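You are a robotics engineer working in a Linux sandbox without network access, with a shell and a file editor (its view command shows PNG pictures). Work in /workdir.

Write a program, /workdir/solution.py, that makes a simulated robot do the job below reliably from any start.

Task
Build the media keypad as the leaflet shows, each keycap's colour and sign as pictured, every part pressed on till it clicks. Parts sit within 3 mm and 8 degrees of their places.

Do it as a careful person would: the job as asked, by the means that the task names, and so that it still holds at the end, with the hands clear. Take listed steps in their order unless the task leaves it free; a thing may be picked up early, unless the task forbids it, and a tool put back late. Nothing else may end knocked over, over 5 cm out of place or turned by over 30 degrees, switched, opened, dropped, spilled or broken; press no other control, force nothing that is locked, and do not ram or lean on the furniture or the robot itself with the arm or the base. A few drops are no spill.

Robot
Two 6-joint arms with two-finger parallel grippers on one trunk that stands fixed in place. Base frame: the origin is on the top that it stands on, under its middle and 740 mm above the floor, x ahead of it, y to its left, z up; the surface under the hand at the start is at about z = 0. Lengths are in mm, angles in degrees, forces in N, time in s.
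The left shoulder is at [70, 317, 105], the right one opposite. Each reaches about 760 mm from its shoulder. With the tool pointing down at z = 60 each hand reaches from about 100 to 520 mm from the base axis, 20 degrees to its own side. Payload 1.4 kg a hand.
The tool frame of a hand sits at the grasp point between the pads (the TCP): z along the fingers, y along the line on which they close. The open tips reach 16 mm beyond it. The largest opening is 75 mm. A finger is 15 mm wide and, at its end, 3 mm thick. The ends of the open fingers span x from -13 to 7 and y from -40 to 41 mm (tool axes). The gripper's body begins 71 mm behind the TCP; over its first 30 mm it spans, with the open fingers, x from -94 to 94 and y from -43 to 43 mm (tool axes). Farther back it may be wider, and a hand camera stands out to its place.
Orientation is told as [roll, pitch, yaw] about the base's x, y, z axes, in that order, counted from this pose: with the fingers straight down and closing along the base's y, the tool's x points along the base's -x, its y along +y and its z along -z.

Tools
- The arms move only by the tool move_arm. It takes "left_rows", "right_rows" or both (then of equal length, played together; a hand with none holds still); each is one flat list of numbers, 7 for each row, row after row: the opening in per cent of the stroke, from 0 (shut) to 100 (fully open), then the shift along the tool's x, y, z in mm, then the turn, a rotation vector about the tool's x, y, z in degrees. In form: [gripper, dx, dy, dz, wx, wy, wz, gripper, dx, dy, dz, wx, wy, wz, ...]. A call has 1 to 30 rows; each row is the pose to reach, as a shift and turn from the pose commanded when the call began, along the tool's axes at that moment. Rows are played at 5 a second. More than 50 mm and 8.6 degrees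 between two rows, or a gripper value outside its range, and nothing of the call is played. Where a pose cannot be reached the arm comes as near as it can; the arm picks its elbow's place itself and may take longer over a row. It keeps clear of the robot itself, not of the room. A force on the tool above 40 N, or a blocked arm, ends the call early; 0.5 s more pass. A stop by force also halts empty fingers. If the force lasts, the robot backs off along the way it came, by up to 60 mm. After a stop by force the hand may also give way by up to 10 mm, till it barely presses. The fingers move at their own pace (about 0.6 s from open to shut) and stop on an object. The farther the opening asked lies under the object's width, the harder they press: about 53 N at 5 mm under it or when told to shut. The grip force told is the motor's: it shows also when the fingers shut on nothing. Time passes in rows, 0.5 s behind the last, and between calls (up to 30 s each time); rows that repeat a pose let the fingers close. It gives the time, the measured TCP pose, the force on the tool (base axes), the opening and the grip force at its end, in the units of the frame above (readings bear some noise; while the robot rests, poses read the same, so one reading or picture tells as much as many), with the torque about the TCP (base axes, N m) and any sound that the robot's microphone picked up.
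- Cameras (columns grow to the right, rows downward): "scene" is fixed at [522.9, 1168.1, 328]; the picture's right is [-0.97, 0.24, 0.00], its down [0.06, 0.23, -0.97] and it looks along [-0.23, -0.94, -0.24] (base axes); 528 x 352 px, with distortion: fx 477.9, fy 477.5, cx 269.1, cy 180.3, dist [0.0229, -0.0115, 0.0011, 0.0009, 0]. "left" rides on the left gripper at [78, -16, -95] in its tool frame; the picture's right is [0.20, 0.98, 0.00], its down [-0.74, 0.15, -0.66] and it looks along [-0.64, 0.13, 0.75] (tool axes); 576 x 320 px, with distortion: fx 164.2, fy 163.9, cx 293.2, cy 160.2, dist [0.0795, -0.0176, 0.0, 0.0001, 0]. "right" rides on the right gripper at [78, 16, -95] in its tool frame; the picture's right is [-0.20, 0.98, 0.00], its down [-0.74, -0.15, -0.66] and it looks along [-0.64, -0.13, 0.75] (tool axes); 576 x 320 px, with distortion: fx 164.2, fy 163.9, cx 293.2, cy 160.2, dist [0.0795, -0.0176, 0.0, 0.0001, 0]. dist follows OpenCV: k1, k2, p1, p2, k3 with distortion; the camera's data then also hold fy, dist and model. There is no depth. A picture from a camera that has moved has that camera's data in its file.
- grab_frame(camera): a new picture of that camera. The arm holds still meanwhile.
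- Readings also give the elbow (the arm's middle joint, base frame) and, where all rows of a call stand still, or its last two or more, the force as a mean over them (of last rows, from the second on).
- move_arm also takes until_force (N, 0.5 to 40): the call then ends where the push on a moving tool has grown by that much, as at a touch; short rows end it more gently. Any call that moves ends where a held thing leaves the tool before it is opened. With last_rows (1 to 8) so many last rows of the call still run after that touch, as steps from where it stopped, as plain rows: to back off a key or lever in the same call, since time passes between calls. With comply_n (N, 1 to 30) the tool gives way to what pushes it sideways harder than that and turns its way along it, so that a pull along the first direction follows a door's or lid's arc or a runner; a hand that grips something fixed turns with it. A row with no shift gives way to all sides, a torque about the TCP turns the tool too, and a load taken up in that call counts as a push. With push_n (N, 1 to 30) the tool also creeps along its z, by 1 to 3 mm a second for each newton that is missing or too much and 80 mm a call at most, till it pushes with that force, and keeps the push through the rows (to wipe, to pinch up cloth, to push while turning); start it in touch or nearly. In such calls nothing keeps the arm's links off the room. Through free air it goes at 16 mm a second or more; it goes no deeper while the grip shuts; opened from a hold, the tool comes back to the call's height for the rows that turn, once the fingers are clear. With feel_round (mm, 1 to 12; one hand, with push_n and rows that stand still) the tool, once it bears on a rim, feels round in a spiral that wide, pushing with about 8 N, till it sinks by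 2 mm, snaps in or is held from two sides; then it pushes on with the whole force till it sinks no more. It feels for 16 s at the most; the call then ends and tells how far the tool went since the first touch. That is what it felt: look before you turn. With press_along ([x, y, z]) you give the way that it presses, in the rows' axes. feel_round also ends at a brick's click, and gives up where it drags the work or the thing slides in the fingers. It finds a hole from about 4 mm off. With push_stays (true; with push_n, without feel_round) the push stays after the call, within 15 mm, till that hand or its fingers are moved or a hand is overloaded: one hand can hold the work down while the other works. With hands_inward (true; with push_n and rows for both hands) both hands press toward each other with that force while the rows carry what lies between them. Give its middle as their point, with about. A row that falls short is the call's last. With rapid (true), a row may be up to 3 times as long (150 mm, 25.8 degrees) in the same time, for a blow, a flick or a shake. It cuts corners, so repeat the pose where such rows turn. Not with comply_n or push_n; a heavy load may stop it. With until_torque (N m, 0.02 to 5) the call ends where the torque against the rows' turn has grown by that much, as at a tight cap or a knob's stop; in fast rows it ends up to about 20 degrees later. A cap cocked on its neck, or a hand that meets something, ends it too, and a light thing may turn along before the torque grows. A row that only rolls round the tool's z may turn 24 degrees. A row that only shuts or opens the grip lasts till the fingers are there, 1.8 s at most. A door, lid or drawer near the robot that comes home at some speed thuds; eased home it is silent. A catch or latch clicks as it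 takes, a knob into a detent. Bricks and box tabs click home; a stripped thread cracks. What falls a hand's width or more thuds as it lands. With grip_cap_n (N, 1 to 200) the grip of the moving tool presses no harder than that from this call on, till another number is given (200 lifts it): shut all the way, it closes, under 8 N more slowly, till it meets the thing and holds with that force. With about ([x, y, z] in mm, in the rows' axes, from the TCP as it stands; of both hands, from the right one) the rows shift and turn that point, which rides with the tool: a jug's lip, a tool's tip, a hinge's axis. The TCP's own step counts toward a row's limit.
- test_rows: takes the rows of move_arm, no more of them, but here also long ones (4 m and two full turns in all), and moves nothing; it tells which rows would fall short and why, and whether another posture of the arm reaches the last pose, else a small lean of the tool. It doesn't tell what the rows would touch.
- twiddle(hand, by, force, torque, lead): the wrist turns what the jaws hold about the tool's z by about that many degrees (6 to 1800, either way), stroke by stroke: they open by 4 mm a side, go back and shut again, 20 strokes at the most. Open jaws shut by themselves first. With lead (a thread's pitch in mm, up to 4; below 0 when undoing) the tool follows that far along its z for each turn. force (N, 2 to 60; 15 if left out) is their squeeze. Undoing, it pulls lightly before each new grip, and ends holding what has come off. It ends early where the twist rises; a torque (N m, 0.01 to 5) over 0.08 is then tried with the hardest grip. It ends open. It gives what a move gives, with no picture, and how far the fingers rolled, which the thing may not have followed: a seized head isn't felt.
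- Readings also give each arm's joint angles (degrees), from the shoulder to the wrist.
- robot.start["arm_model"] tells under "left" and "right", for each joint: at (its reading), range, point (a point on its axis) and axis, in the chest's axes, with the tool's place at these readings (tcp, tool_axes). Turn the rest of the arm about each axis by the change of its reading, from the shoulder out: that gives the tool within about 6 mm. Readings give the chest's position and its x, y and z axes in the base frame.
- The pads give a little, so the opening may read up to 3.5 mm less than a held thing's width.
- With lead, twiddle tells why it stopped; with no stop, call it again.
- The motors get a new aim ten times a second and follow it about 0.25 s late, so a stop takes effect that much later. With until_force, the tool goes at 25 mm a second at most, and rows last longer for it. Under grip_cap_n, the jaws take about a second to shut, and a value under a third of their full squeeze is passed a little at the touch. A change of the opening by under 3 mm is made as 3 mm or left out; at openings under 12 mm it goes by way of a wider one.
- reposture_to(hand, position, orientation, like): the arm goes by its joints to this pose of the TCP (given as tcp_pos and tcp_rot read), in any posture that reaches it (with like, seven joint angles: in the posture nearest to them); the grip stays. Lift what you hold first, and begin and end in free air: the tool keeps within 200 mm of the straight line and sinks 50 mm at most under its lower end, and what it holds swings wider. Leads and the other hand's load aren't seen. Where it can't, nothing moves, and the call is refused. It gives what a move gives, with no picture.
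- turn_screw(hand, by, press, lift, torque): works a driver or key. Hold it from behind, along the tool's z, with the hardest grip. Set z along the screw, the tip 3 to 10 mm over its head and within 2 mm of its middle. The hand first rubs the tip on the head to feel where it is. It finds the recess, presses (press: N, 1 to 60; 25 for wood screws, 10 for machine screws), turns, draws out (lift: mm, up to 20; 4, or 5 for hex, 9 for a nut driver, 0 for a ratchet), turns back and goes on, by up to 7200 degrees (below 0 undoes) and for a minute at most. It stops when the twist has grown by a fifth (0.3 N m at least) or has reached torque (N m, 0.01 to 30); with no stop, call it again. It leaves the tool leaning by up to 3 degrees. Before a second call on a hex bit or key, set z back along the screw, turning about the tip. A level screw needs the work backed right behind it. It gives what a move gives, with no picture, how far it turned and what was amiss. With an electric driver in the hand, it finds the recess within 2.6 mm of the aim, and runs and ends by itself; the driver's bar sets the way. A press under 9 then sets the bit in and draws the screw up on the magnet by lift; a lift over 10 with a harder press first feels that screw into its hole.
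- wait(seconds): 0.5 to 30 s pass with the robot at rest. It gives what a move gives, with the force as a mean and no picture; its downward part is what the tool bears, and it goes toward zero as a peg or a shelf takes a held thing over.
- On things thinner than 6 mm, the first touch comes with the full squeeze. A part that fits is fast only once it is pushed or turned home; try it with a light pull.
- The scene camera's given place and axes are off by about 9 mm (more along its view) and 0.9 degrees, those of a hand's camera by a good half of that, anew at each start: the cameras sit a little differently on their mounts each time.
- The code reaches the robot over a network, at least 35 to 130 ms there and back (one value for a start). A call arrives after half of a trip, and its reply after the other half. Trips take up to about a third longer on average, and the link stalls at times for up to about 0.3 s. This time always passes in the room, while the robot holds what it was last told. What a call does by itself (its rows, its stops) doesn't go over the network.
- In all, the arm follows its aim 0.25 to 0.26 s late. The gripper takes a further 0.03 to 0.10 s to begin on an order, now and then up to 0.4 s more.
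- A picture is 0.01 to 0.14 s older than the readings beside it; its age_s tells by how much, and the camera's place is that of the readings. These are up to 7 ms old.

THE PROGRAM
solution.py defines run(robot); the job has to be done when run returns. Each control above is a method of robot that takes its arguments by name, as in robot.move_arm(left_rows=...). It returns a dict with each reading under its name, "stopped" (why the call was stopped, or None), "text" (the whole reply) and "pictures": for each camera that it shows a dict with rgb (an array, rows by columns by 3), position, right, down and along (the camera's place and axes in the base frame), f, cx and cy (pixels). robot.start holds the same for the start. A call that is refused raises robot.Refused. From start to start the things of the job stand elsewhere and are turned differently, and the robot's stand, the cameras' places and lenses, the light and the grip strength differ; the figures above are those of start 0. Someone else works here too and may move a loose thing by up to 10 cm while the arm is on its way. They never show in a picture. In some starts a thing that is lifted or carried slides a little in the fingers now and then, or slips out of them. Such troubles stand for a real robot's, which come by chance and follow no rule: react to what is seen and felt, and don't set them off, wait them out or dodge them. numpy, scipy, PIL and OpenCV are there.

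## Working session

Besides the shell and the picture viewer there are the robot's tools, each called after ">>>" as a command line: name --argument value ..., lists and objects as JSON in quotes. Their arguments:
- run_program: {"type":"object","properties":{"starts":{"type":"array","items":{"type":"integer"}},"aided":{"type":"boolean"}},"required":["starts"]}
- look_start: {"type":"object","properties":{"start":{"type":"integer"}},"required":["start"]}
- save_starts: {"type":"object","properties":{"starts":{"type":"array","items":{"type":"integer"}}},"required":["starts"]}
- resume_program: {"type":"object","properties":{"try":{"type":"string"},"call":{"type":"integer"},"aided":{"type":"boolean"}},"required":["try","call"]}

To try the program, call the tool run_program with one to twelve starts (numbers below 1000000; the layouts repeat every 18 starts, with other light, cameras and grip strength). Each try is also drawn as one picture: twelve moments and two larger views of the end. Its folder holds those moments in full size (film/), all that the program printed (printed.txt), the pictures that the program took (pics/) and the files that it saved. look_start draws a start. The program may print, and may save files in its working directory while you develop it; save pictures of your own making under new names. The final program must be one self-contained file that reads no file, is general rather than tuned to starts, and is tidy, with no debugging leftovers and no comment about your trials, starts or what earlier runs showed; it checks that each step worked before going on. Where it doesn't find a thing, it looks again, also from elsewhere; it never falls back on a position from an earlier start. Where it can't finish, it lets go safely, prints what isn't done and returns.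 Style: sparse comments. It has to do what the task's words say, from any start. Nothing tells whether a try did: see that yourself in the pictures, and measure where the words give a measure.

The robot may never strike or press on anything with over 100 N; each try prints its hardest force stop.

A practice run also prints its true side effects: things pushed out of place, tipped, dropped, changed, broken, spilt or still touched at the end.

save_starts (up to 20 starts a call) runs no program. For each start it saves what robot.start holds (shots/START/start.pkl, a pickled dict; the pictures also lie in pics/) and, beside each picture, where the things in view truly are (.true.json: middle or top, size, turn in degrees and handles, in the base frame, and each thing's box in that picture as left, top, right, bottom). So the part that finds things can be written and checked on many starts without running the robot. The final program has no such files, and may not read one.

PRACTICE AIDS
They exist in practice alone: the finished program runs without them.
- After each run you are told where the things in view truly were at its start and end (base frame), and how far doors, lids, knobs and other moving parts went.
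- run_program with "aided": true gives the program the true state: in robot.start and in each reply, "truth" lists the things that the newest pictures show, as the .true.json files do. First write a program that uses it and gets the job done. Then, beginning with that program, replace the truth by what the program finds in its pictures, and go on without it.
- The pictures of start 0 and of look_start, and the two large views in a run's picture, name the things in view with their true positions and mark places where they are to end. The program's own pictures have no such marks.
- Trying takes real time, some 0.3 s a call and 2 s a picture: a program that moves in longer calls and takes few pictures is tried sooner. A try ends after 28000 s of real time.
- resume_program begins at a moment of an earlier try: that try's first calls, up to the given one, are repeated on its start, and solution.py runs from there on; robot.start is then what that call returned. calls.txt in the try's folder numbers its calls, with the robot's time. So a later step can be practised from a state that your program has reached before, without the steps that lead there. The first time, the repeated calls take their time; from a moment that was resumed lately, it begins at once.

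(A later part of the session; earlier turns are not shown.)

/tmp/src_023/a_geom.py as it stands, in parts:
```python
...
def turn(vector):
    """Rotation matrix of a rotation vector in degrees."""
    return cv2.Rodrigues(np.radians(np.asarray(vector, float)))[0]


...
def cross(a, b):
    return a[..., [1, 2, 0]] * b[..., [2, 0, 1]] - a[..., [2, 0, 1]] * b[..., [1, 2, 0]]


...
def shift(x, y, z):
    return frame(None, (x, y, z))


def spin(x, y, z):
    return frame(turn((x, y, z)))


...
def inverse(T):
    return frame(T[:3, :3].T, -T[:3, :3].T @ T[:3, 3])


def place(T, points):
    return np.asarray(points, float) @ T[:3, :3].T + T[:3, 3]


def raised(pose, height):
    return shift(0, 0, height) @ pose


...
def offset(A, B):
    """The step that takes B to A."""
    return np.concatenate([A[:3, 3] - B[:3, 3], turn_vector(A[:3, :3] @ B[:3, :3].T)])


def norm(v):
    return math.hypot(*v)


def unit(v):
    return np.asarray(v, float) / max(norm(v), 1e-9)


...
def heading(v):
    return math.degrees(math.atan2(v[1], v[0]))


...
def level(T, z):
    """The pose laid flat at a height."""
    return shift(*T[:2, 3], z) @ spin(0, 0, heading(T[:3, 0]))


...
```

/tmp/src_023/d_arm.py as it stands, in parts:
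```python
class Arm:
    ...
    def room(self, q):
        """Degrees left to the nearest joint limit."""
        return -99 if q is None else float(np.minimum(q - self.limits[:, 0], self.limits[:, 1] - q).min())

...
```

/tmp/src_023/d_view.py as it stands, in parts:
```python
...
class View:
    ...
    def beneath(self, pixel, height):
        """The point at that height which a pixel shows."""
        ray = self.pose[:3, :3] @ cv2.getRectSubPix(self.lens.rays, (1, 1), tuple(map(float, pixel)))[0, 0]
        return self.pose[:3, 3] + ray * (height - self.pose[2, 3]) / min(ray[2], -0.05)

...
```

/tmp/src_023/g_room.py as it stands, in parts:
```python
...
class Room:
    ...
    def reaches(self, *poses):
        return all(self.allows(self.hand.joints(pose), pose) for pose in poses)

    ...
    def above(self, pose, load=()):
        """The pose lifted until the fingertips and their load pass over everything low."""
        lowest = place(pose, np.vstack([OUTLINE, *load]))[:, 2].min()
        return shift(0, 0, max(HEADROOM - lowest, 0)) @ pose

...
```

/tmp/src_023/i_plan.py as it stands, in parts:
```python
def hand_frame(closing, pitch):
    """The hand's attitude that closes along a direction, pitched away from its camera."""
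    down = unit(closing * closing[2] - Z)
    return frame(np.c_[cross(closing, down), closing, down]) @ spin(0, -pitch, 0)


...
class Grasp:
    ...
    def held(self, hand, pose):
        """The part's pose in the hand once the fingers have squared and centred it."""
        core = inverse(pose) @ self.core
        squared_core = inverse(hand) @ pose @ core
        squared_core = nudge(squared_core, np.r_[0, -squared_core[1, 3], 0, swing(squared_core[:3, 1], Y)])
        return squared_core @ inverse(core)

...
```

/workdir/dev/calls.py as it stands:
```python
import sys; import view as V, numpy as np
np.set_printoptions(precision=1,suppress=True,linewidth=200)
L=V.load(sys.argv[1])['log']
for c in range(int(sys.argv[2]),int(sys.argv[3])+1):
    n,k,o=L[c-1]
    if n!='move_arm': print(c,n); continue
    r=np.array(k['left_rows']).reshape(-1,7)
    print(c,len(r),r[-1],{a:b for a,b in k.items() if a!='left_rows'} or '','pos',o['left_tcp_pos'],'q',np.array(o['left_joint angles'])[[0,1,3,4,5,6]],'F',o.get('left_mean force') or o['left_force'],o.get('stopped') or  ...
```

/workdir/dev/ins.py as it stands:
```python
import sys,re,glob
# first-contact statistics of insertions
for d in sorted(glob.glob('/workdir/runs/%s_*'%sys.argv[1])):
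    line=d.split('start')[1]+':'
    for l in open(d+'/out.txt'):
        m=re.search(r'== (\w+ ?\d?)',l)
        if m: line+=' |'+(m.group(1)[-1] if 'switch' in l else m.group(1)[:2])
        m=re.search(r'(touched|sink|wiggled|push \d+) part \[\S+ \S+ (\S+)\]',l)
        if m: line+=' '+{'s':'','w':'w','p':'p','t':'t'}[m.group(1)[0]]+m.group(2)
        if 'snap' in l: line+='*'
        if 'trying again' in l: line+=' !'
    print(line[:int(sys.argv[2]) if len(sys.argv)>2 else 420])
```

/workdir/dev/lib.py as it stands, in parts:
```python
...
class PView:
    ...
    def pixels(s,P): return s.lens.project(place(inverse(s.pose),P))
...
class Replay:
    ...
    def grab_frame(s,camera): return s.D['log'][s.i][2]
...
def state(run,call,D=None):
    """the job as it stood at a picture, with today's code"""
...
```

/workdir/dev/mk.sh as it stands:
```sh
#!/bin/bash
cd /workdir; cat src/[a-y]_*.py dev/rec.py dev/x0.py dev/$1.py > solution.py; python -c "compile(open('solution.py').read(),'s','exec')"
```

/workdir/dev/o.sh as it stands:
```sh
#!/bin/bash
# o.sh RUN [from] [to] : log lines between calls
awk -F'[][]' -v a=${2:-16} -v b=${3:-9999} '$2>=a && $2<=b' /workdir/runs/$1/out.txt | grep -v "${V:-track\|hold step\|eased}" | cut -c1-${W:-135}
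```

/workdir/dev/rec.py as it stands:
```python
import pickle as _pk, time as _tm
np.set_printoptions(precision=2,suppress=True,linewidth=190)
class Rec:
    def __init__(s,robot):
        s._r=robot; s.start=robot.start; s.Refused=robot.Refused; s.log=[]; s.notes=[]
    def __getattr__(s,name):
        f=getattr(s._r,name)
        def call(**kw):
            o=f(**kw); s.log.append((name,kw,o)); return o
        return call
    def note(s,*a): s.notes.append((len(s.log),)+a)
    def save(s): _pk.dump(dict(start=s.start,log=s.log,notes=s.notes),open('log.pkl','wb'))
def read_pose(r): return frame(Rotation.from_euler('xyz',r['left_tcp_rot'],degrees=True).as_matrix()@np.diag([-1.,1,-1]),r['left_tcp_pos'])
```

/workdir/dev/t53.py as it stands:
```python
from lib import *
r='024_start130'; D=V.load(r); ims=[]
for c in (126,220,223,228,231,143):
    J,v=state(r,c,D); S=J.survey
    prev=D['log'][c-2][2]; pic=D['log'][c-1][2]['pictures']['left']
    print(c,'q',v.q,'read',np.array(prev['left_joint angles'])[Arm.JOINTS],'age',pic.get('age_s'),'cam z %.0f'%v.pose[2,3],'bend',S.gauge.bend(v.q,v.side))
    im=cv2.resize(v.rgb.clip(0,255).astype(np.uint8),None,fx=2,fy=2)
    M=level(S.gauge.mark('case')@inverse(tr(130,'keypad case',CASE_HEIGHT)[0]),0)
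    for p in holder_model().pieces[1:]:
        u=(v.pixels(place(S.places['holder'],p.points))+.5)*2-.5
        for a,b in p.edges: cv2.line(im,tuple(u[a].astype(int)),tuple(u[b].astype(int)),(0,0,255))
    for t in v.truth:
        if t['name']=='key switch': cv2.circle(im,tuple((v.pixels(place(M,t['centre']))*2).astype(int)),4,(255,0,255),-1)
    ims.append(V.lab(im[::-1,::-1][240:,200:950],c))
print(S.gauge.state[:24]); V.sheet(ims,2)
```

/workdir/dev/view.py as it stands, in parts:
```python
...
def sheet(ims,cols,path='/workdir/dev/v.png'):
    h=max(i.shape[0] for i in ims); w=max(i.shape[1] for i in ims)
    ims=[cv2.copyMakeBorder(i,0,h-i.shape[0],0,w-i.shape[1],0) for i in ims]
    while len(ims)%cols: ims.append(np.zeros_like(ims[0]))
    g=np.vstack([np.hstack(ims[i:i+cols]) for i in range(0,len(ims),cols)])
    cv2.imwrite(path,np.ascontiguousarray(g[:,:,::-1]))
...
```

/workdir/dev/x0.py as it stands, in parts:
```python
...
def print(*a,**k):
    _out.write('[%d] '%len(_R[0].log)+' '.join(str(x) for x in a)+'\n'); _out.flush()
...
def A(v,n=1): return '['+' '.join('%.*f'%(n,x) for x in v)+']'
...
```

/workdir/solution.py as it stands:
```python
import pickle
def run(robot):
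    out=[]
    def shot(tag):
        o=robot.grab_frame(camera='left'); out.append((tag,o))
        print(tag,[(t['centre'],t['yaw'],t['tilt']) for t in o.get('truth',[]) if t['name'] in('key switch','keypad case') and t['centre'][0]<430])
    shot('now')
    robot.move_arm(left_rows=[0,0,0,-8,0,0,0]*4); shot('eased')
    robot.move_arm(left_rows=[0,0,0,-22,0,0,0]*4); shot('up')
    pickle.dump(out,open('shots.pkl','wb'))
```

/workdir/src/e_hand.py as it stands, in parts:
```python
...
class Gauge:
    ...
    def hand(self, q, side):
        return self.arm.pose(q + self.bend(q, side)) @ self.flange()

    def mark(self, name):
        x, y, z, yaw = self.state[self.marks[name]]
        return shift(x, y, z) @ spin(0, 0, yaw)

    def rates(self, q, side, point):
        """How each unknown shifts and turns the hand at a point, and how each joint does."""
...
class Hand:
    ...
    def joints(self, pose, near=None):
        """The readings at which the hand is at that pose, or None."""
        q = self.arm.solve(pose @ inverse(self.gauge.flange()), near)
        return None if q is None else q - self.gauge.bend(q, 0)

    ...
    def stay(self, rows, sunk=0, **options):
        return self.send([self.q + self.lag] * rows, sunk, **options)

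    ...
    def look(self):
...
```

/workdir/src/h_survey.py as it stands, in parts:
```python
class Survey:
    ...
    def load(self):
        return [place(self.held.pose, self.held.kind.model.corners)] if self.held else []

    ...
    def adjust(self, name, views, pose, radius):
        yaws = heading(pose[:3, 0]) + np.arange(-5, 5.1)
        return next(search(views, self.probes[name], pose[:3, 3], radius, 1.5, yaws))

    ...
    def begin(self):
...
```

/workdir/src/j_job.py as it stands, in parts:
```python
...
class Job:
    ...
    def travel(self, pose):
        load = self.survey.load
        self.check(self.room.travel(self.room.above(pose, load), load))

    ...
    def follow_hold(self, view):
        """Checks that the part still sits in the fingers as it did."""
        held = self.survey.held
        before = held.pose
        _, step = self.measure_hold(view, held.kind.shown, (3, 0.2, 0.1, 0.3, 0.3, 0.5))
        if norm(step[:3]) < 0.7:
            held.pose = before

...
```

```bash
cd /workdir/dev; cat > t54.py <<'E'
from lib import *
r='024_start130'; D=V.load(r)
H=None
for c in [n[0] for n in D['notes'] if n[1]=='state' and 100<n[0]<260]:
    J,v=state(r,c,D); S=J.survey
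    if H is None: H=S.gauge.mark('holder')
    if norm((v.pose-H)[:2,3])>190: continue
    sc,rough=S.adjust('holder',[v],H,40)
    f=S.fit('holder',v,level(rough,12),(8,8,0.5,0.04,0.04,3),((2,10),)); f=S.fit('holder',v,f.pose,(15,6),((2,10),(1,14)))
    true=H@inverse(f.pose)@v.hand; e=offset(true,v.hand); Jq=S.hand.arm.rates(v.q)[1]
    prev=D['log'][c-2][2]; pic=D['log'][c-1][2]['pictures']['left']
    print(c,'sc %.2f mis %d'%(sc,f.misfit),'q',v.q.round(0),'side',v.side.round(0),'err',e.round(1),'moved',(v.q-np.array(prev['left_joint angles'])[Arm.JOINTS]).round(1)[1:4],'age %.2f'%pic['age_s'])
print(S.gauge.state[:18]); print(H[:3,3],heading(H[:3,0]))
E
python t54.py
```

```text
114 sc 0.83 mis 9 q [-28.  61.  32.  59. 100.  19.] side [ 1. -1.  1. -1.  1.  0.] err [-16.6 -14.2  -6.3   1.1  -2.6  -1.9] moved [-0.   0.2  0.1] age 0.03
118 sc 0.59 mis 10 q [-18.  66.  24.  52.  98.   9.] side [-1.  1. -1.  1. -1. -1.] err [24.4 20.7  6.6 -1.8  1.4  1.2] moved [0. 0. 0.] age 0.03
120 sc 0.36 mis 8 q [-21.  44.  58.  36.  88.  -0.] side [-1. -1.  1. -1. -1. -1.] err [-19.4 -55.8  -7.9   3.4   2.6  -4.9] moved [-0.3  0.1  0.1] age 0.04
122 sc 0.75 mis 10 q [-27.  56.  42.  45.  84.  45.] side [-1.  1. -1.  1. -1.  1.] err [ 1.9  1.2 -2.6  0.3  0.9  0.6] moved [ 0. -0.  0.] age 0.02
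126 sc 0.67 mis 9 q [-13.  62.  31.  45. 108.  21.] side [-1. -1.  1. -1.  1. -1.] err [-6.6 -1.6 -7.4  0.5  0.3 -0.4] moved [-0.3  0.5 -0.3] age 0.04
143 sc 0.80 mis 9 q [-28.  60.  32.  58.  98.  15.] side [ 1.  0. -0.  0. -1. -1.] err [-1.9 -2.3 -1.5 -0.2  0.  -0.2] moved [-0.   0.1  0. ] age 0.03
149 sc 0.76 mis 8 q [-28.  51.  48.  44.  99.  13.] side [ 0. -1. -0.  0.  0. -1.] err [ 0.1 -2.7 -0.4  0.4 -0.2 -0.2] moved [ 0.  -0.  -0.1] age 0.04
163 sc 0.74 mis 7 q [-28.  52.  58.  35. 100.  16.] side [ 0.  1. -1. -0. -0.  1.] err [-3.1 -5.1 -0.6 -0.4  0.1  0.3] moved [ 0.  -0.2  0.1] age 0.03
195 sc 0.68 mis 10 q [ -1.  35.  70.  78.  87. -57.] side [ 1.  1. -1.  1. -0. -0.] err [ 8.2 15.7 -2.1 -5.9 -7.9  0.9] moved [0. 0. 0.] age 0.02
197 sc 0.62 mis 9 q [ -1.  36.  77.  70.  87. -57.] side [ 1.  1.  1. -0.  1. -0.] err [-1.5 -3.   4.  -1.2  0.5  0. ] moved [-0.   0.1 -0.1] age 0.04
202 sc 0.62 mis 10 q [ -1.  37.  76.  71.  87. -56.] side [-0. -1.  1. -1. -0.  1.] err [  3.   -8.7 -10.8   6.4  -1.6   2.8] moved [-0.   0.1 -0.1] age 0.04
220 sc 0.76 mis 11 q [-15.  64.  29.  46.  97.   9.] side [-1.  1. -1.  1.  1.  1.] err [-2.6 -2.8 -2.7  0.3 -0.   0.4] moved [ 0.1 -0.2  0.2] age 0.04
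223 sc 0.67 mis 13 q [-12.  63.  30.  45. 106.  18.] side [ 1. -1.  1. -1.  1.  0.] err [-31.9 -51.2  46.5 -11.   -1.6  10.1] moved [-0.3 -0.1  0.1] age 0.04
226 sc 0.42 mis 11 q [-16.  64.  27.  42.  91.  15.] side [-0.  1. -1.  1. -1. -1.] err [24.2 13.7 17.4  0.2  1.9  4.1] moved [-0.2  0.5 -0.3] age 0.02
228 sc 0.79 mis 10 q [-16.  56.  40.  47.  87.  -0.] side [ 1.  0.  1.  1. -0. -1.] err [-3.9 -4.2 -5.  -0.1  0.8  0.7] moved [0.2 0.  0.2] age 0.03
231 sc 0.68 mis 15 q [-13.  63.  32.  44. 103.  16.] side [-1. -1.  1. -1.  1.  1.] err [-37.4 -26.9  -6.1   1.4   0.   -4.7] moved [-0.2 -0.2  0.1] age 0.04
240 sc 0.61 mis 20 q [-14.  70.  27.  42.  98.  12.] side [-0.  1. -1.  1.  1. -1.] err [-23.8  -7.4  -1.6   0.6   1.6   4. ] moved [-0.1 -0.   0.1] age 0.03
[ 0.    0.49 -1.41 -2.88  2.37  0.35  0.   -0.02  0.07  1.04 -0.01  0.    0.16  0.    0.    0.01  0.09  0.09]
[544.2  528.65  11.79] -133.65645096353245
```

```bash
cd /workdir/dev; sed -e 's/for c in (126,220,223,228,231,143)/for c in (114,118,126,223,226,231)/' -e "s/S.places\['holder'\]/S.gauge.mark('holder')/" -e 's/^    print(c.*$//' -e 's/\[240:,200:950\]/[160:,200:950]/' t53.py > t55.py; python t55.py >/dev/null; cd ..; python dev/calls.py 024_start130 112 118 | cut -c1-170
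```

```text
112 20 [  74.7  128.   241.8  -20.4  -33.3  -29.9 -102.5]  pos [565.2, 585.7, 57.6] q [-28.   64.6  23.1  63.5 100.2  19. ] F [3.1, 1.6, 0.8]  
113 2 [74.7  4.3 -8.5 -6.9  0.5 -0.4  0.5]  pos [563.0, 579.8, 50.4] q [-27.6  61.   31.6  59.2 100.3  19.3] F [-2.6, -2.0, -0.4]  
114 grab_frame
115 1 [74.7 -3.2  0.  -4.3 -0.2  0.5  0.1]  pos [565.2, 579.2, 66.7] q [-27.4  63.5  23.1  64.5 100.4  19.3] F [-1.6, -0.1, 0.8]  
116 5 [  74.7    2.3 -109.6    3.6   11.7  -11.9   15.9]  pos [652.0, 508.9, 77.9] q [-18.   57.3  39.   39.7  97.8   9.4] F [-2.5, -1.2, -0.5]  
117 2 [74.7  0.6  9.5 -0.9 -0.9  3.   0. ]  pos [642.0, 510.3, 56.2] q [-18.4  66.1  23.8  52.3  97.9   9.1] F [1.6, -0.8, -0.3]  
118 grab_frame
```

View /workdir/dev/v.png

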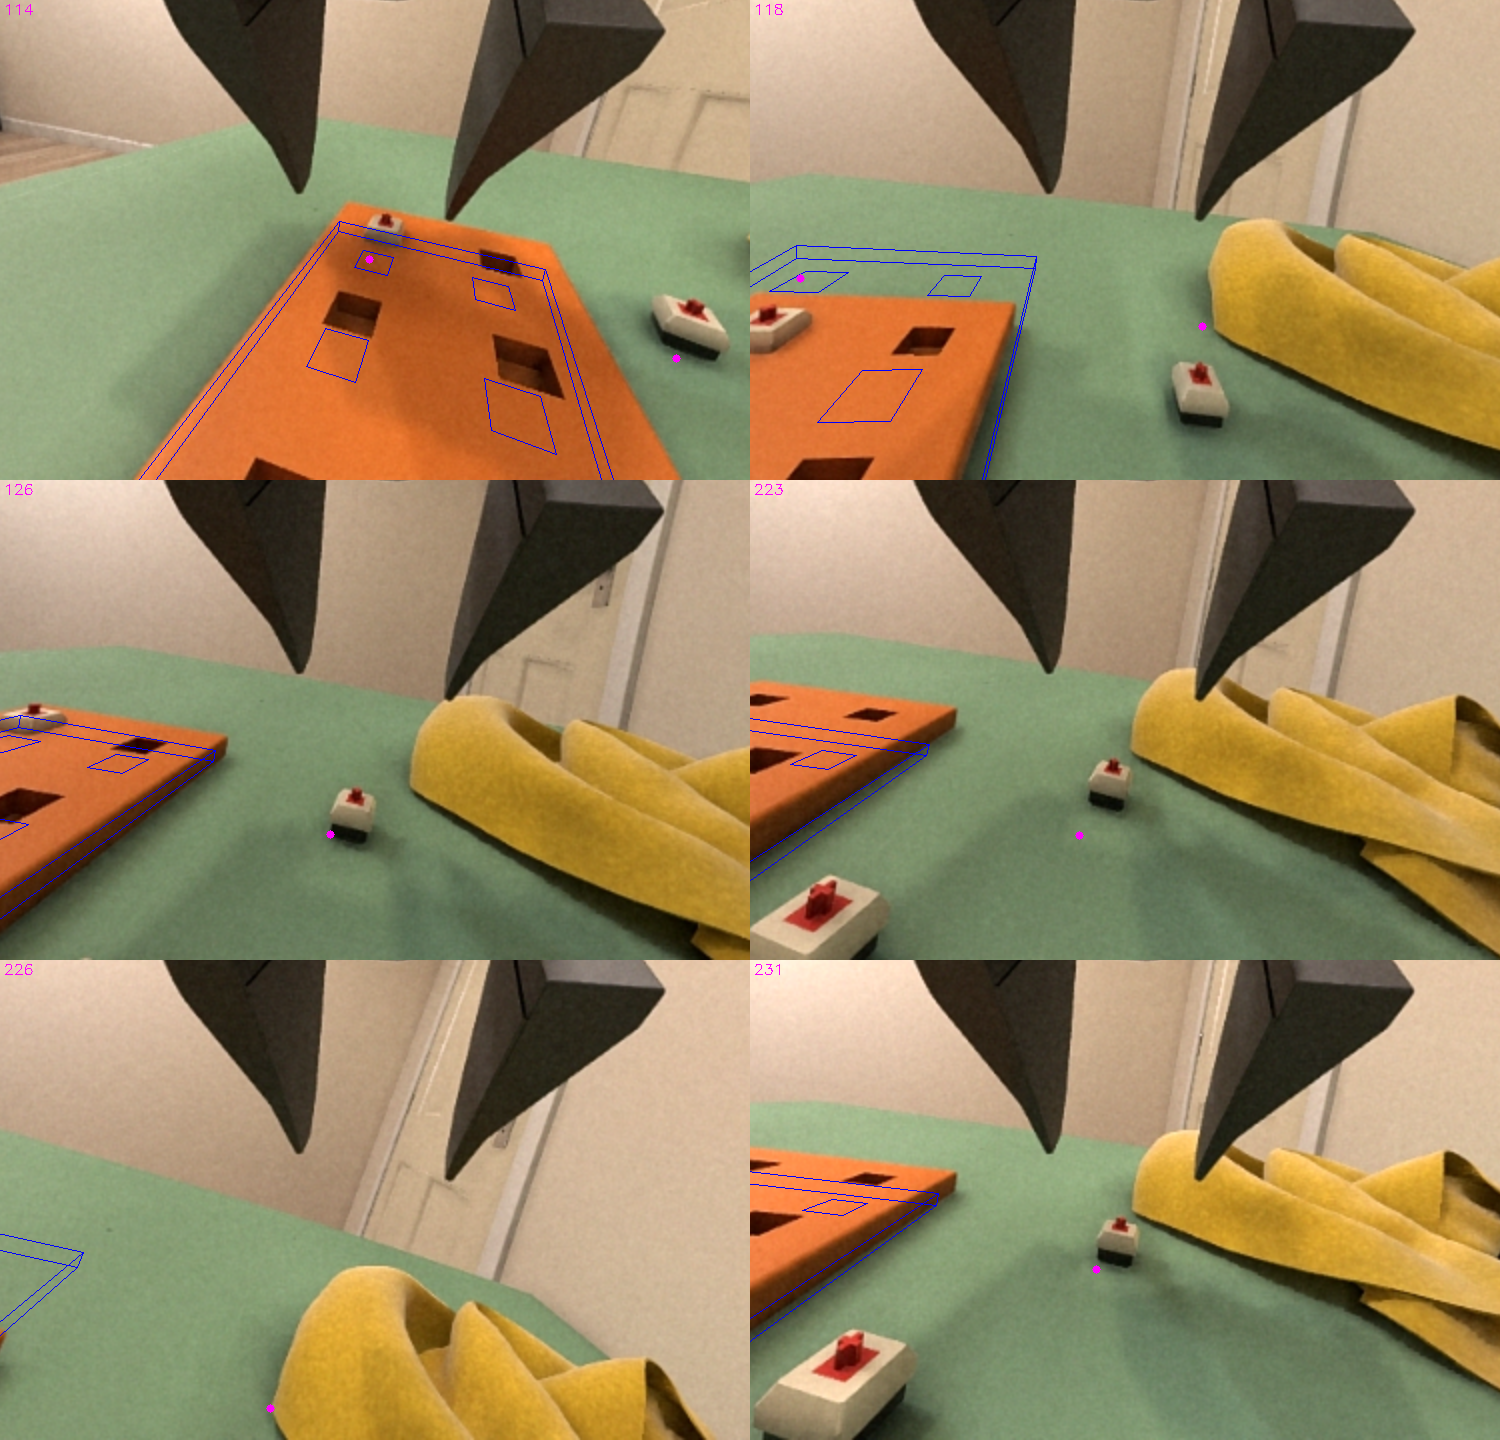

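```bash
cd /workdir; cat > solution.py <<'E'
import numpy as np, cv2
np.set_printoptions(precision=1,suppress=True,linewidth=200)
def run(robot):
    s=robot.start; print('t',s['time'],np.array(s['left_joint angles'])[[0,1,3,4,5,6]],s['left_tcp_pos'])
    for w in (0,0,0,.5,.5,1,2):
        if w:
            r=robot.wait(seconds=w); print('t',r['time'],np.array(r['left_joint angles'])[[0,1,3,4,5,6]],r['left_tcp_pos'],r['left_force'])
        g=robot.grab_frame(camera='left'); p=g['pictures']['left']; im=p['rgb'].astype(int)
        red=np.uint8((im[...,0]>im[...,1]*2.3)&(im[...,0]>80)&(im[...,1]<im[...,2]*1.45))
        n,_,st,c=cv2.connectedComponentsWithStats(red)
        print('  cam',np.array(p['position']),np.degrees(np.arcsin(p['along'][2])).round(1),p.get('age_s'),[c[i].round(0) for i in range(1,n) if st[i,4]>8][:3])
E
```

```text
(no output)
```

>>> resume_program --try "runs/024_start130" --call 222 --aided true

```text
start 130: the program ran to its end; ended at 387 s after 11 calls; force stops 1, the hardest at 40 N; side effects: none; picture: runs/027_start130/film.png
truly, at the start (base frame, mm): keypad case middle [433.0, 318.0, 14.0], turned -57.0 degrees; key switch middle [658.0, 478.0, 8.0], turned -139.0 degrees; key switch middle [640.0, 510.0, 8.0], turned -58.0 degrees; key switch middle [609.0, 444.0, 8.0], turned -111.0 degrees; key switch middle [564.0, 588.0, 14.0], turned -134.0 degrees; key switch middle [482.0, 390.0, 8.0], turned 12.0 degrees; key switch middle [548.0, 425.0, 8.0], turned -75.0 degrees; blue keycap middle [211.0, 234.0, 9.0], turned -129.0 degrees; green keycap middle [278.0, 241.0, 9.0], turned -129.0 degrees; purple keycap middle [181.0, 197.0, 9.0], turned -129.0 degrees; yellow keycap middle [218.0, 166.0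, 9.0], turned -129.0 degrees; red keycap middle [241.0, 271.0, 9.0], turned -129.0 degrees; white keycap middle [248.0, 203.0, 9.0], turned -129.0 degrees; display module middle [429.0, 501.0, 10.0], turned -72.0 degrees; copper knob middle [167.0, 143.0, 12.0], turned -129.0 degrees; keycap tray middle [214.0, 200.0, 5.0], turned -129.0 degrees
truly, at the end (base frame, mm): keypad case middle [433.0, 318.0, 14.0], turned -56.0 degrees; key switch middle [664.0, 463.0, 8.0], turned -145.0 degrees; key switch middle [577.0, 450.0, 8.0], turned -58.0 degrees; key switch middle [436.0, 348.0, 19.0], turned -146.0 degrees; key switch middle [447.0, 332.0, 19.0], turned 34.0 degrees; key switch middle [426.0, 364.0, 19.0], turned -146.0 degrees; key switch middle [548.0, 425.0, 8.0], turned -75.0 degrees; blue keycap middle [211.0, 234.0, 9.0], turned -129.0 degrees; green keycap middle [278.0, 241.0, 9.0], turned -129.0 degrees; purple keycap middle [181.0, 197.0, 9.0], turned -129.0 degrees; yellow keycap middle [218.0, 166.0, 9.0], turned -129.0 degrees; red keycap middle [241.0, 271.0, 9.0], turned -129.0 degrees; white keycap middle [248.0, 203.0, 9.0], turned -129.0 degrees; display module middle [428.0, 505.0, 9.0], turned -64.0 degrees; copper knob middle [167.0, 143.0, 12.0], turned -129.0 degrees; yellow polishing cloth middle [801.0, 415.0, 18.0], its own corners [[839.0, 348.0, 1.0], [909.0, 397.0, 7.0], [726.0, 459.0, 1.0], [706.0, 333.0, 1.0]], 29% lying open
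t 379.8 [-11.8  62.8  30.5  44.4 105.6  18.5] [672.6, 460.0, 68.1]
  cam [582.1 375.6  83.6] -4.9 0.035 [array([448.,  19.]), array([438.,  21.]), array([431.,  28.])]
  cam [582.2 375.6  87.4] -4.5 0.035 [array([444.,  19.]), array([428.,  27.]), array([436.,  33.])]
  cam [583.5 376.   87.7] -4.2 0.015 [array([446.,  14.]), array([443.,  27.])]
t 381.2 [-11.8  62.5  29.8  45.1 105.6  18.5] [671.7, 460.1, 73.1] [-4.7, -1.3, -0.9]
  cam [581.5 375.5  86.6] -4.9 0.032 []
t 382.3 [-11.8  62.5  29.8  45.1 105.6  18.5] [671.7, 460.1, 73.1] [-4.1, -0.9, -0.2]
  cam [581.5 375.5  86.6] -4.9 0.029 []
t 383.9 [-11.8  62.5  29.8  45.1 105.6  18.5] [671.8, 460.1, 73.2] [-4.0, -1.5, -1.5]
  cam [581.6 375.5  86.6] -4.9 0.036 []
t 386.6 [-11.8  62.6  29.7  45.1 105.6  18.5] [671.9, 460.1, 73.2] [-4.1, -1.2, 0.1]
  cam [581.7 375.5  86.6] -4.8 0.043 []
```

```bash
cd /workdir; ls runs/027_start130/pics | tail -16 | tr '\n' ' '; cd dev; cat > t56.py <<'E'
from lib import *
import json
from PIL import Image
fs=sorted(glob.glob('/workdir/runs/027_start130/pics/*left.png'))[-7:]
ims=[np.array(Image.open(f).convert('RGB')) for f in fs]
t=ims[0][::-1,::-1]; 
g=lambda im: im[::-1,::-1].astype(np.float32)
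# the far switch
T=g(ims[0])[222:250,265:295]
for f,im in zip(fs,ims):
    r=cv2.matchTemplate(g(im)[180:300,220:340],T,cv2.TM_CCOEFF_NORMED); j=json.load(open(f[:-4]+'.json'))
    v=PView(dict(j,rgb=im)); print(f[-14:],np.array(np.unravel_index(r.argmax(),r.shape))-(42,45),r.max().round(2),'predicted',(-v.pixels(np.array([664,463,8.])))[::-1].round(1))
E
python t56.py
```

```text
258_left.json 258_left.png 259_left.json 259_left.png 260_left.json 260_left.png 262_left.json 262_left.png 264_left.json 264_left.png 266_left.json 266_left.png 268_left.json 268_left.png s/258_left.png [0 0] 1.0 predicted [ -76.2 -317.5]
s/259_left.png [0 1] 0.97 predicted [ -69.9 -319. ]
s/260_left.png [ 3 -1] 0.98 predicted [ -67.7 -320.7]
s/262_left.png [ 29 -12] 0.86 predicted [ -72.8 -317.5]
s/264_left.png [ 29 -12] 0.85 predicted [ -72.7 -317.5]
s/266_left.png [ 29 -12] 0.85 predicted [ -72.6 -317.6]
s/268_left.png [ 29 -12] 0.85 predicted [ -72.5 -317.8]
```

```bash
cd /workdir/dev; cat >> t56.py <<'E'
V.sheet([V.lab(np.ascontiguousarray(im[::-1,::-1][130:,130:480]),f[-12:-9]) for f,im in list(zip(fs,ims))[:4]],4)
E
python t56.py >/dev/null
```

```text
(no output)
```

View /workdir/dev/v.png

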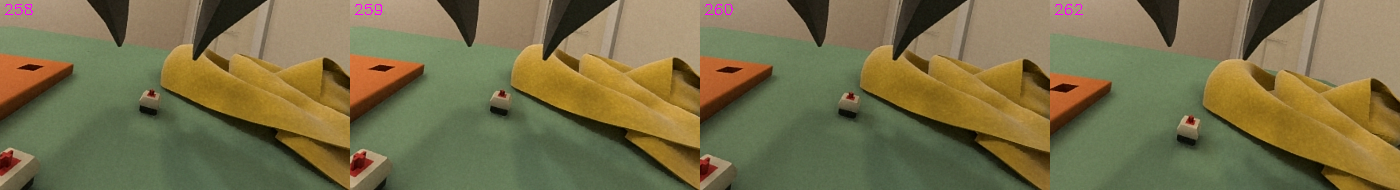

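```bash
cd /workdir; cat > dev/e20.py <<'E'
def work(job):
    S,h=job.survey,job.hand; S.begin(); root=h.arm.root
    def flow(a,b):
        ga,gb=(cv2.cvtColor(v.rgb.clip(0,255).astype(np.uint8),cv2.COLOR_RGB2GRAY) for v in (a,b))
        m=np.uint8(a.valid>0); m[200:]=0
        p=cv2.goodFeaturesToTrack(ga,60,0.03,8,mask=cv2.erode(m,np.ones((15,15))))
        q,ok,_=cv2.calcOpticalFlowPyrLK(ga,gb,p,None,winSize=(21,21),maxLevel=4)
        p,q=p[ok[:,0]>0,0],q[ok[:,0]>0,0]; P=np.array([a.beneath(x,8) for x in p]); k=np.linalg.norm(P-a.pose[:3,3],axis=1)<350
        if k.sum()<3: return 'few'
        return 'seen%s unexplained%s'%(A(np.median((q-p)[k],0)),A(np.median((q-b.pixels(P))[k],0)))
    case=S.places['case'][:3,3]; hold=S.places['holder'][:3,3]; tray=S.places['tray'][:3,3]
    for pt,pitch,dz in ((case,0,25),(case,10,10),(tray,0,25),(root+(hold-root)*0.85,28,25),(hold,34,25),(root+(hold-root)*1.1,45,25),(root+(hold-root)*1.15,50,25),(root+(hold-root)*1.15,50,-15)):
      for rest,stride in ((1,30),(4,8)):
        cl=turn(Z*heading(pt-root))@Y
        pose=[shift(*pt[:2],50)@hand_frame(c,pitch) for c in (cl,-cl)]
        pose=[p for p in pose if job.room.reaches(p,raised(p,dz))]
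        if not pose: print('no',pt,pitch); continue
        job.room.travel(raised(pose[0],dz)); h.go([pose[0]],rest=rest,stride=stride); q0=h.q
        a=S.look(); h.stay(1); b=S.look(); h.stay(4); c=S.look()
        print('r%d p%d dz%d rest%d J3 %.0f'%(norm((pt-root)[:2]),pitch,dz,rest,h.q[2]),'dq',A((c.q-q0)[1:4]),'a>c',flow(a,c),'b>c',flow(b,c))
E
dev/mk.sh e20
```

```text
(no output)
```

>>> run_program --starts '[130]' --aided true

```text
start 130: the program ran to its end; ended at 152 s after 146 calls; force stops 0; side effects: none; picture: runs/028_start130/film.png
truly, at the start (base frame, mm): keypad case middle [433.0, 318.0, 14.0], turned -57.0 degrees; key switch middle [658.0, 478.0, 8.0], turned -139.0 degrees; key switch middle [640.0, 510.0, 8.0], turned -58.0 degrees; key switch middle [609.0, 444.0, 8.0], turned -111.0 degrees; key switch middle [564.0, 588.0, 14.0], turned -134.0 degrees; key switch middle [482.0, 390.0, 8.0], turned 12.0 degrees; key switch middle [548.0, 425.0, 8.0], turned -75.0 degrees; blue keycap middle [211.0, 234.0, 9.0], turned -129.0 degrees; green keycap middle [278.0, 241.0, 9.0], turned -129.0 degrees; purple keycap middle [181.0, 197.0, 9.0], turned -129.0 degrees; yellow keycap middle [218.0, 166.0, 9.0], turned -129.0 degrees; red keycap middle [241.0, 271.0, 9.0], turned -129.0 degrees; white keycap middle [248.0, 203.0, 9.0], turned -129.0 degrees; display module middle [429.0, 501.0, 10.0], turned -72.0 degrees; copper knob middle [167.0, 143.0, 12.0], turned -129.0 degrees; keycap tray middle [214.0, 200.0, 5.0], turned -129.0 degrees
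truly, at the end (base frame, mm): keypad case middle [433.0, 318.0, 14.0], turned -57.0 degrees; key switch middle [658.0, 478.0, 8.0], turned -139.0 degrees; key switch middle [640.0, 510.0, 8.0], turned -58.0 degrees; key switch middle [609.0, 444.0, 8.0], turned -111.0 degrees; key switch middle [564.0, 588.0, 14.0], turned -134.0 degrees; key switch middle [482.0, 390.0, 8.0], turned 12.0 degrees; key switch middle [548.0, 425.0, 8.0], turned -75.0 degrees; blue keycap middle [211.0, 234.0, 9.0], turned -129.0 degrees; green keycap middle [278.0, 241.0, 9.0], turned -129.0 degrees; purple keycap middle [181.0, 197.0, 9.0], turned -129.0 degrees; yellow keycap middle [218.0, 166.0, 9.0], turned -129.0 degrees; red keycap middle [241.0, 271.0, 9.0], turned -129.0 degrees; white keycap middle [248.0, 203.0, 9.0], turned -129.0 degrees; display module middle [429.0, 501.0, 10.0], turned -72.0 degrees; copper knob middle [167.0, 143.0, 12.0], turned -129.0 degrees; switch holder middle [530.0, 519.0, 6.0], turned -134.0 degrees
```

```bash
cd /workdir; grep -v "learn\|found\|survey" $(ls -d runs/* | tail -1)/out.txt | cut -c1-170
```

```text
[26] r389 p0 dz25 rest1 J3 73 dq [0.1 0.1 0.0] a>c seen[-0.3 1.0] unexplained[-0.2 0.3] b>c seen[-0.1 0.1] unexplained[-0.1 0.1]
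[34] r389 p0 dz25 rest4 J3 72 dq [0.1 -0.1 0.1] a>c seen[0.1 0.3] unexplained[0.1 0.1] b>c seen[0.1 0.2] unexplained[0.0 0.0]
[42] r389 p10 dz10 rest1 J3 87 dq [0.1 -0.1 0.1] a>c seen[-0.2 0.3] unexplained[0.0 0.0] b>c seen[-0.1 0.2] unexplained[0.1 -0.0]
[50] r389 p10 dz10 rest4 J3 88 dq [0.0 -0.1 0.1] a>c seen[0.1 0.3] unexplained[0.1 0.0] b>c seen[0.1 0.2] unexplained[0.1 0.1]
[58] r196 p0 dz25 rest1 J3 127 dq [0.1 -0.0 0.0] a>c seen[-0.2 0.2] unexplained[-0.0 -0.0] b>c seen[-0.1 0.1] unexplained[-0.1 0.0]
[66] r196 p0 dz25 rest4 J3 127 dq [0.1 -0.0 0.0] a>c seen[-0.0 0.2] unexplained[0.0 0.1] b>c seen[-0.0 0.2] unexplained[0.0 0.1]
[74] r454 p28 dz25 rest1 J3 93 dq [0.0 0.0 0.0] a>c seen[0.1 0.4] unexplained[-0.0 -0.1] b>c seen[0.1 0.2] unexplained[-0.0 -0.0]
[82] r454 p28 dz25 rest4 J3 94 dq [0.1 -0.1 0.1] a>c seen[0.1 0.4] unexplained[0.1 0.0] b>c seen[0.1 0.3] unexplained[0.1 0.0]
[90] r534 p34 dz25 rest1 J3 74 dq [0.1 -0.1 0.1] a>c seen[0.3 0.4] unexplained[0.2 0.0] b>c seen[0.2 0.3] unexplained[0.1 -0.1]
[98] r534 p34 dz25 rest4 J3 75 dq [0.1 -0.1 0.1] a>c seen[-0.2 0.2] unexplained[-0.1 -0.0] b>c seen[-0.1 0.2] unexplained[-0.1 -0.1]
[106] r588 p45 dz25 rest1 J3 74 dq [0.0 -0.0 0.2] a>c seen[-0.1 1.5] unexplained[0.8 0.4] b>c seen[-0.1 1.1] unexplained[0.8 0.4]
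[114] r588 p45 dz25 rest4 J3 73 dq [0.1 -0.2 0.2] a>c seen[-0.2 0.5] unexplained[-0.2 0.1] b>c seen[-0.2 0.3] unexplained[-0.1 0.1]
[122] r614 p50 dz25 rest1 J3 70 dq [0.0 -0.2 0.2] a>c seen[0.1 0.8] unexplained[0.1 0.1] b>c seen[0.1 0.5] unexplained[0.2 0.1]
[130] r614 p50 dz25 rest4 J3 70 dq [0.0 -0.1 0.1] a>c seen[0.2 0.6] unexplained[0.1 0.1] b>c seen[0.0 0.3] unexplained[0.1 0.1]
[138] r614 p50 dz-15 rest1 J3 70 dq [0.0 -0.1 0.1] a>c seen[-0.2 -0.4] unexplained[-0.1 -0.4] b>c seen[-0.1 -0.1] unexplained[0.1 0.0]
[146] r614 p50 dz-15 rest4 J3 71 dq [-0.1 -0.1 0.2] a>c seen[0.3 -0.2] unexplained[0.0 -0.0] b>c seen[0.2 -0.2] unexplained[-0.1 -0.0]
```

```bash
cd /workdir
V='track\|eased' dev/o.sh 024_start128 625 700 | head -24; cd dev; cat > t57.py <<'E'
from lib import *
J,v=state('024_start128',659); S=J.survey; site=SITES[12]
print({n:(p[:2,3].round(),round(heading(p[:3,0]))) for n,p in S.places.items()},S.held and S.held.pose.round(2))
part=[p for p in S.room.parts if p.kind is DISPLAY]
for p in part: print(p.pose.round(2))
for cl in (0,90,180,270):
  for pitch in (0,7,14,-7,-14):
    g=Grasp(DISPLAY,spin(0,0,cl)@shift(0,0,4.9),np.array([34,20,9.8]),turn(Z*cl)@Y,pitch,0)
    pose=S.places['case']@site.pose@g.pose; q=S.hand.joints(pose); up=S.room.above(pose)
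    print(cl,pitch,None if q is None else q.round(),'gap %.0f'%gap(S.room.tall.values(),place(pose,OUTLINE)),S.room.reaches(pose),S.room.reaches(up))
E
python t57.py
```

```text
[627]   examine None 
[629]   examine None 
[631] found tray [157 140 43]
[631] display: it is not where it was; trying again
[635]   examine [427.2 491.3 6.0] y138 t24 m0.64 fl(0, False) lean0 moved 6.2 displa[425 495 6] y136 t25;
[639]   examine [427.4 491.8 6.8] y137 t23 m0.78 fl(0, False) lean0 moved 1.0 displa[425 495 6] y136 t25;
[639]   grasp c8.1 p0 sk0 o43 cov22 drop 0.5 r413
[643]   feel -0.3 F6
[648]    hold step [-0.3 -0.1 0.0] [0.1 -0.2 -0.9] at [0.3 0.0 24.6] mis 10 w 32.8 sure True
[649]   put down at [337 460] tilt hand 14 part 9
[652]   feel 0.3 F7
[659]   examine [336.6 459.9 5.7] y121 t24 m0.62 fl(0, False) lean0 moved 3.0 displa[336 462 6] y121 t25;
[663]   examine [337.6 459.9 6.1] y121 t24 m0.73 fl(0, False) lean0 moved 1.1 displa[336 462 6] y121 t25;
[663]   grasp c6.2 p0 sk0 o43 cov85 drop 5.9 r323
[667]   feel -0.0 F4
[670]    hold step [-2.7 0.6 -0.0] [0.0 -1.2 0.3] at [2.3 0.6 20.9] mis 7 w 32.8 sure True
[671]   put down at [337 460] tilt hand 14 part 8
[674]   feel -1.8 F5
[680]   examine [333.4 459.6 5.7] y119 t24 m0.65 fl(0, False) lean0 moved 4.5 displa[332 461 6] y118 t25;
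[684]   examine [334.5 460.1 5.9] y119 t24 m0.76 fl(0, False) lean0 moved 1.3 displa[332 461 6] y118 t25;
[684]   grasp c6.2 p0 sk0 o43 cov85 drop 5.5 r320
[687]   feel -0.6 F7
[690]    hold step [-0.7 0.4 -0.0] [-0.1 -0.8 0.6] at [3.0 0.4 20.4] mis 7 w 32.8 sure True
[691]   put down at [337 460] tilt hand 14 part 9
{'case': (array([307., 276.]), -62), 'holder': (array([498., 465.]), -134), 'tray': (array([157., 140.]), 43), 'leaflet': (array([459.,  99.]), -126)} None
[[ -0.51  -0.86   0.   336.75]
 [  0.86  -0.51   0.   459.92]
 [  0.     0.     1.     6.6 ]
 [  0.     0.     0.     1.  ]]
0 0 [ 16.  13. 111.  56.  91. -46.] gap 20 True True
0 7 [ 13.   8. 116.  52.  86. -49.] gap 33 True True
0 14 [ 10.   4. 120.  47.  80. -52.] gap 47 True True
0 -7 [ 19.  18. 106.  61.  96. -43.] gap 8 True True
0 -14 [ 21.  23. 102.  67. 101. -40.] gap -4 False True
90 0 [  5.  14. 109.  56.  92.  33.] gap 43 True True
90 7 [  7.   9. 115.  50.  96.  35.] gap 49 True True
90 14 [ 10.   4. 121.  44. 100.  37.] gap 55 True True
90 -7 [  3.  20. 103.  63.  88.  31.] gap 34 True True
90 -14 [ 1. 26. 98. 69. 85. 29.] gap 25 True True
180 0 [  2.   2. 123.  55.  92. 120.] gap 32 False False
180 7 [  6.   6. 119.  60.  98. 124.] gap 19 False False
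180 14 [ 10.   9. 114.  66. 103. 129.] gap 6 False False
180 -7 [ -2.  -0. 127.  50.  86. 116.] gap 46 False False
180 -14 [ -6.  -2. 131.  45.  79. 113.] gap 60 True True
270 0 [  16.    1.  125.   55.   92. -137.] gap 52 False False
270 7 [  12.    5.  120.   62.   87. -140.] gap 47 False False
270 14 [  10.   10.  114.   68.   83. -143.] gap 42 False False
270 -7 [  19.   -3.  130.   49.   97. -133.] gap 55 False False
270 -14 [  23.   -6.  136.   42.  103. -130.] gap 55 False False
```

```bash
cd /workdir/dev; cat > t58.py <<'E'
from lib import *
from multiprocessing import Pool
def one(run):
    D=V.load(run); out=[]; last=None
    for n in D['notes']:
        if n[1]!='state' or not n[2]['held'] or n[2]['held'][0] not in('switch','display'): continue
        c=n[0]; st=n[2]; T=D['log'][c-1][2].get('truth',[]); cs=[t for t in T if t['name']=='keypad case']
        if not cs: continue
        J,v=state(run,c,D); S=J.survey; k=S.held.kind; site=SITES[len(S.seated)]
        rel=inverse(S.places['case']@site.pose)@v.hand@S.held.pose
        if norm(rel[:2,3])>5 or rel[2,3]>14 or last==len(S.seated): continue
        last=len(S.seated)
        C=shift(*cs[0]['centre'][:2],17)@spin(0,0,cs[0]['yaw'])
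        P=[place(inverse(C),t['centre']) for t in T if t['name']==('key switch' if k is SWITCH else 'display module')]
        P=[p for p in P if norm(p-site.pose[:3,3]-Z*12)<9]
        if not P: continue
        J.follow_hold(v); row=[]
        for slack in ((4,4,.4,.15,.15,2),(4,4,.01,.005,.005,2),(4,4,.4,.005,.005,2)):
            f=S.fit('case',v,S.places['case'] if slack[2]>.1 and slack[3]>.1 else level(S.places['case'],CASE_HEIGHT),slack)
            m=place(inverse(f.pose)@v.hand@S.held.pose,k.middle); e=m-P[0]
            eye=place(inverse(f.pose),v.pose[:3,3])-m; ax=unit(eye*(1,1,0)); ay=cross(Z,ax)
            row+=[e@ax,e@ay,e[2],(e-eye*e[2]/eye[2])@ax]
        out.append((run[-3:],c,k.name,row))
    return out
if __name__=='__main__':
    R=sum(Pool(8).map(one,[d.split('/')[-1] for d in sorted(glob.glob('/workdir/runs/024_*'))]),[])
    pickle.dump(R,open('/tmp/t58.pkl','wb'))
    for name in ('switch','display'):
        M=np.array([r[3] for r in R if r[2]==name]); print(name,len(M)); print(' mean',M.mean(0)); print(' sd  ',M.std(0)); print(' max ',np.abs(M-M.mean(0)).max(0))
    D=V.load('024_start135'); print([t for n,k,o in D['log'][:20] for t in o.get('truth',[])][:1])
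E
nproc; time python t58.py
```

```text
2
switch 37
 mean [-0.85  0.05 -0.65 -0.4  -0.95  0.09 -0.93 -0.31 -0.88  0.07 -0.7  -0.39]
 sd   [0.86 0.76 0.99 0.63 0.95 0.79 1.23 0.65 0.9  0.76 1.04 0.66]
 max  [1.93 3.35 2.63 1.7  2.84 3.76 4.54 1.53 2.01 3.35 2.7  1.57]
display 4
 mean [-0.96  0.24  0.51 -1.41 -0.99  0.15  0.1  -1.19 -0.9   0.22  0.47 -1.37]
 sd   [1.04 0.65 0.51 1.05 0.78 0.66 0.65 1.   0.89 0.63 0.46 1.08]
 max  [1.58 1.13 0.76 1.43 1.11 0.92 0.94 1.31 1.27 1.09 0.62 1.52]
[{'name': 'keypad case', 'centre': [353.0, 360.0, 14.0], 'size': [128.0, 88.0, 28.0], 'yaw': 129.0, 'tilt': 0, 'foot_top_z': [0.0, 28.0]}]
real	1m35.527s
user	2m52.487s
sys	0m2.962s
```

```bash
cd /workdir/dev; python -c "
import pickle,numpy as np
np.set_printoptions(precision=1,suppress=True)
for r in pickle.load(open('/tmp/t58.pkl','rb')):
    if abs(r[3][1])>1 or abs(r[3][3]+.4)>1.1: print(r[:3],np.array(r[3][:4]))
"; python ins.py 024 110 | grep -v "^switch" | head -50
```

```text
('127', 224, 'switch') [-1.1  1.2 -1.2 -0.3]
('127', 352, 'switch') [-0.7  1.1  0.4 -0.9]
('133', 169, 'switch') [-0.9  1.1 -0.3 -0.7]
('133', 357, 'switch') [-2.8 -3.3 -3.3 -1.4]
('135', 296, 'switch') [-1.7  0.5 -0.1 -1.6]
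('135', 627, 'display') [-2.5 -0.9 -0.2 -2.4]
('136', 600, 'display') [-1.2  0.6  1.3 -2.5]
('143', 33, 'switch') [ 0.4 -0.  -0.9  1.3]
127: |1 1.6* |2 2.3 ! ! ! w5.2 -0.0* |3 5.3 w4.7 3.8* |4 1.2* |5 6.0 w5.6 6.1 w5.7 6.1 w5.5 6.0 w5.3 6.3 w5.6 
128: |1 ! 0.5* |2 -0.2 -0.5* |3 3.8* |4 -0.2* |5 4.1 w4.0 0.3* |6 4.6 w4.3 1.1* |bl 0.8* p-1.8 |gr 0.9* p-1.4 
130: |1 -0.5* |2 4.6 w-1.3* |3 ! ! 5.1 w4.6 3.6* -0.6 -1.0* |4 4.6 w4.2 0.2 0.1* |5 ! 4.5 w4.2 5.6 w5.2 5.6 w5
133: |1 ! ! ! ! 0.1* |2 ! ! ! ! ! ! 3.1 ! ! ! 4.6 4.6 w4.3 4.4 4.2 w0.1* |3 ! ! ! ! ! ! ! w14.9 w15.1 w15.0 w1
135: |1 4.8 w4.4 5.2 w4.8 1.5* |2 0.3 0.0* |3 0.4 0.2* |4 0.9 0.6* |5 1.1* |6 0.8* |bl 0.3* p-2.9 |gr 0.9* p-1
136: |1 1.4* |2 1.6* |3 4.3 w0.3* |4 0.8* |5 ! 1.1* |6 0.4 0.4* |bl 0.8* p-1.2 |gr -0.1 -0.2* p-1.9 |pu 0.8* p
140: |1 ! 1.2* |2 1.3* |3 1.5* |4 4.0 w3.4 ! ! !* w10.7 w9.1 7.6 w7.4 7.4 w7.3 7.6 w7.5 8.1 w7.9 8.1 w7.9 7.9 
143: |1 2.7* |2 1.6* |3 1.4* |4 1.4* |5 0.6 0.4* |6 1.3* |bl 1.1* p-1.4 |gr 2.4* p-0.1 |pu 2.4* p0.2 |ye 1.1* 
```

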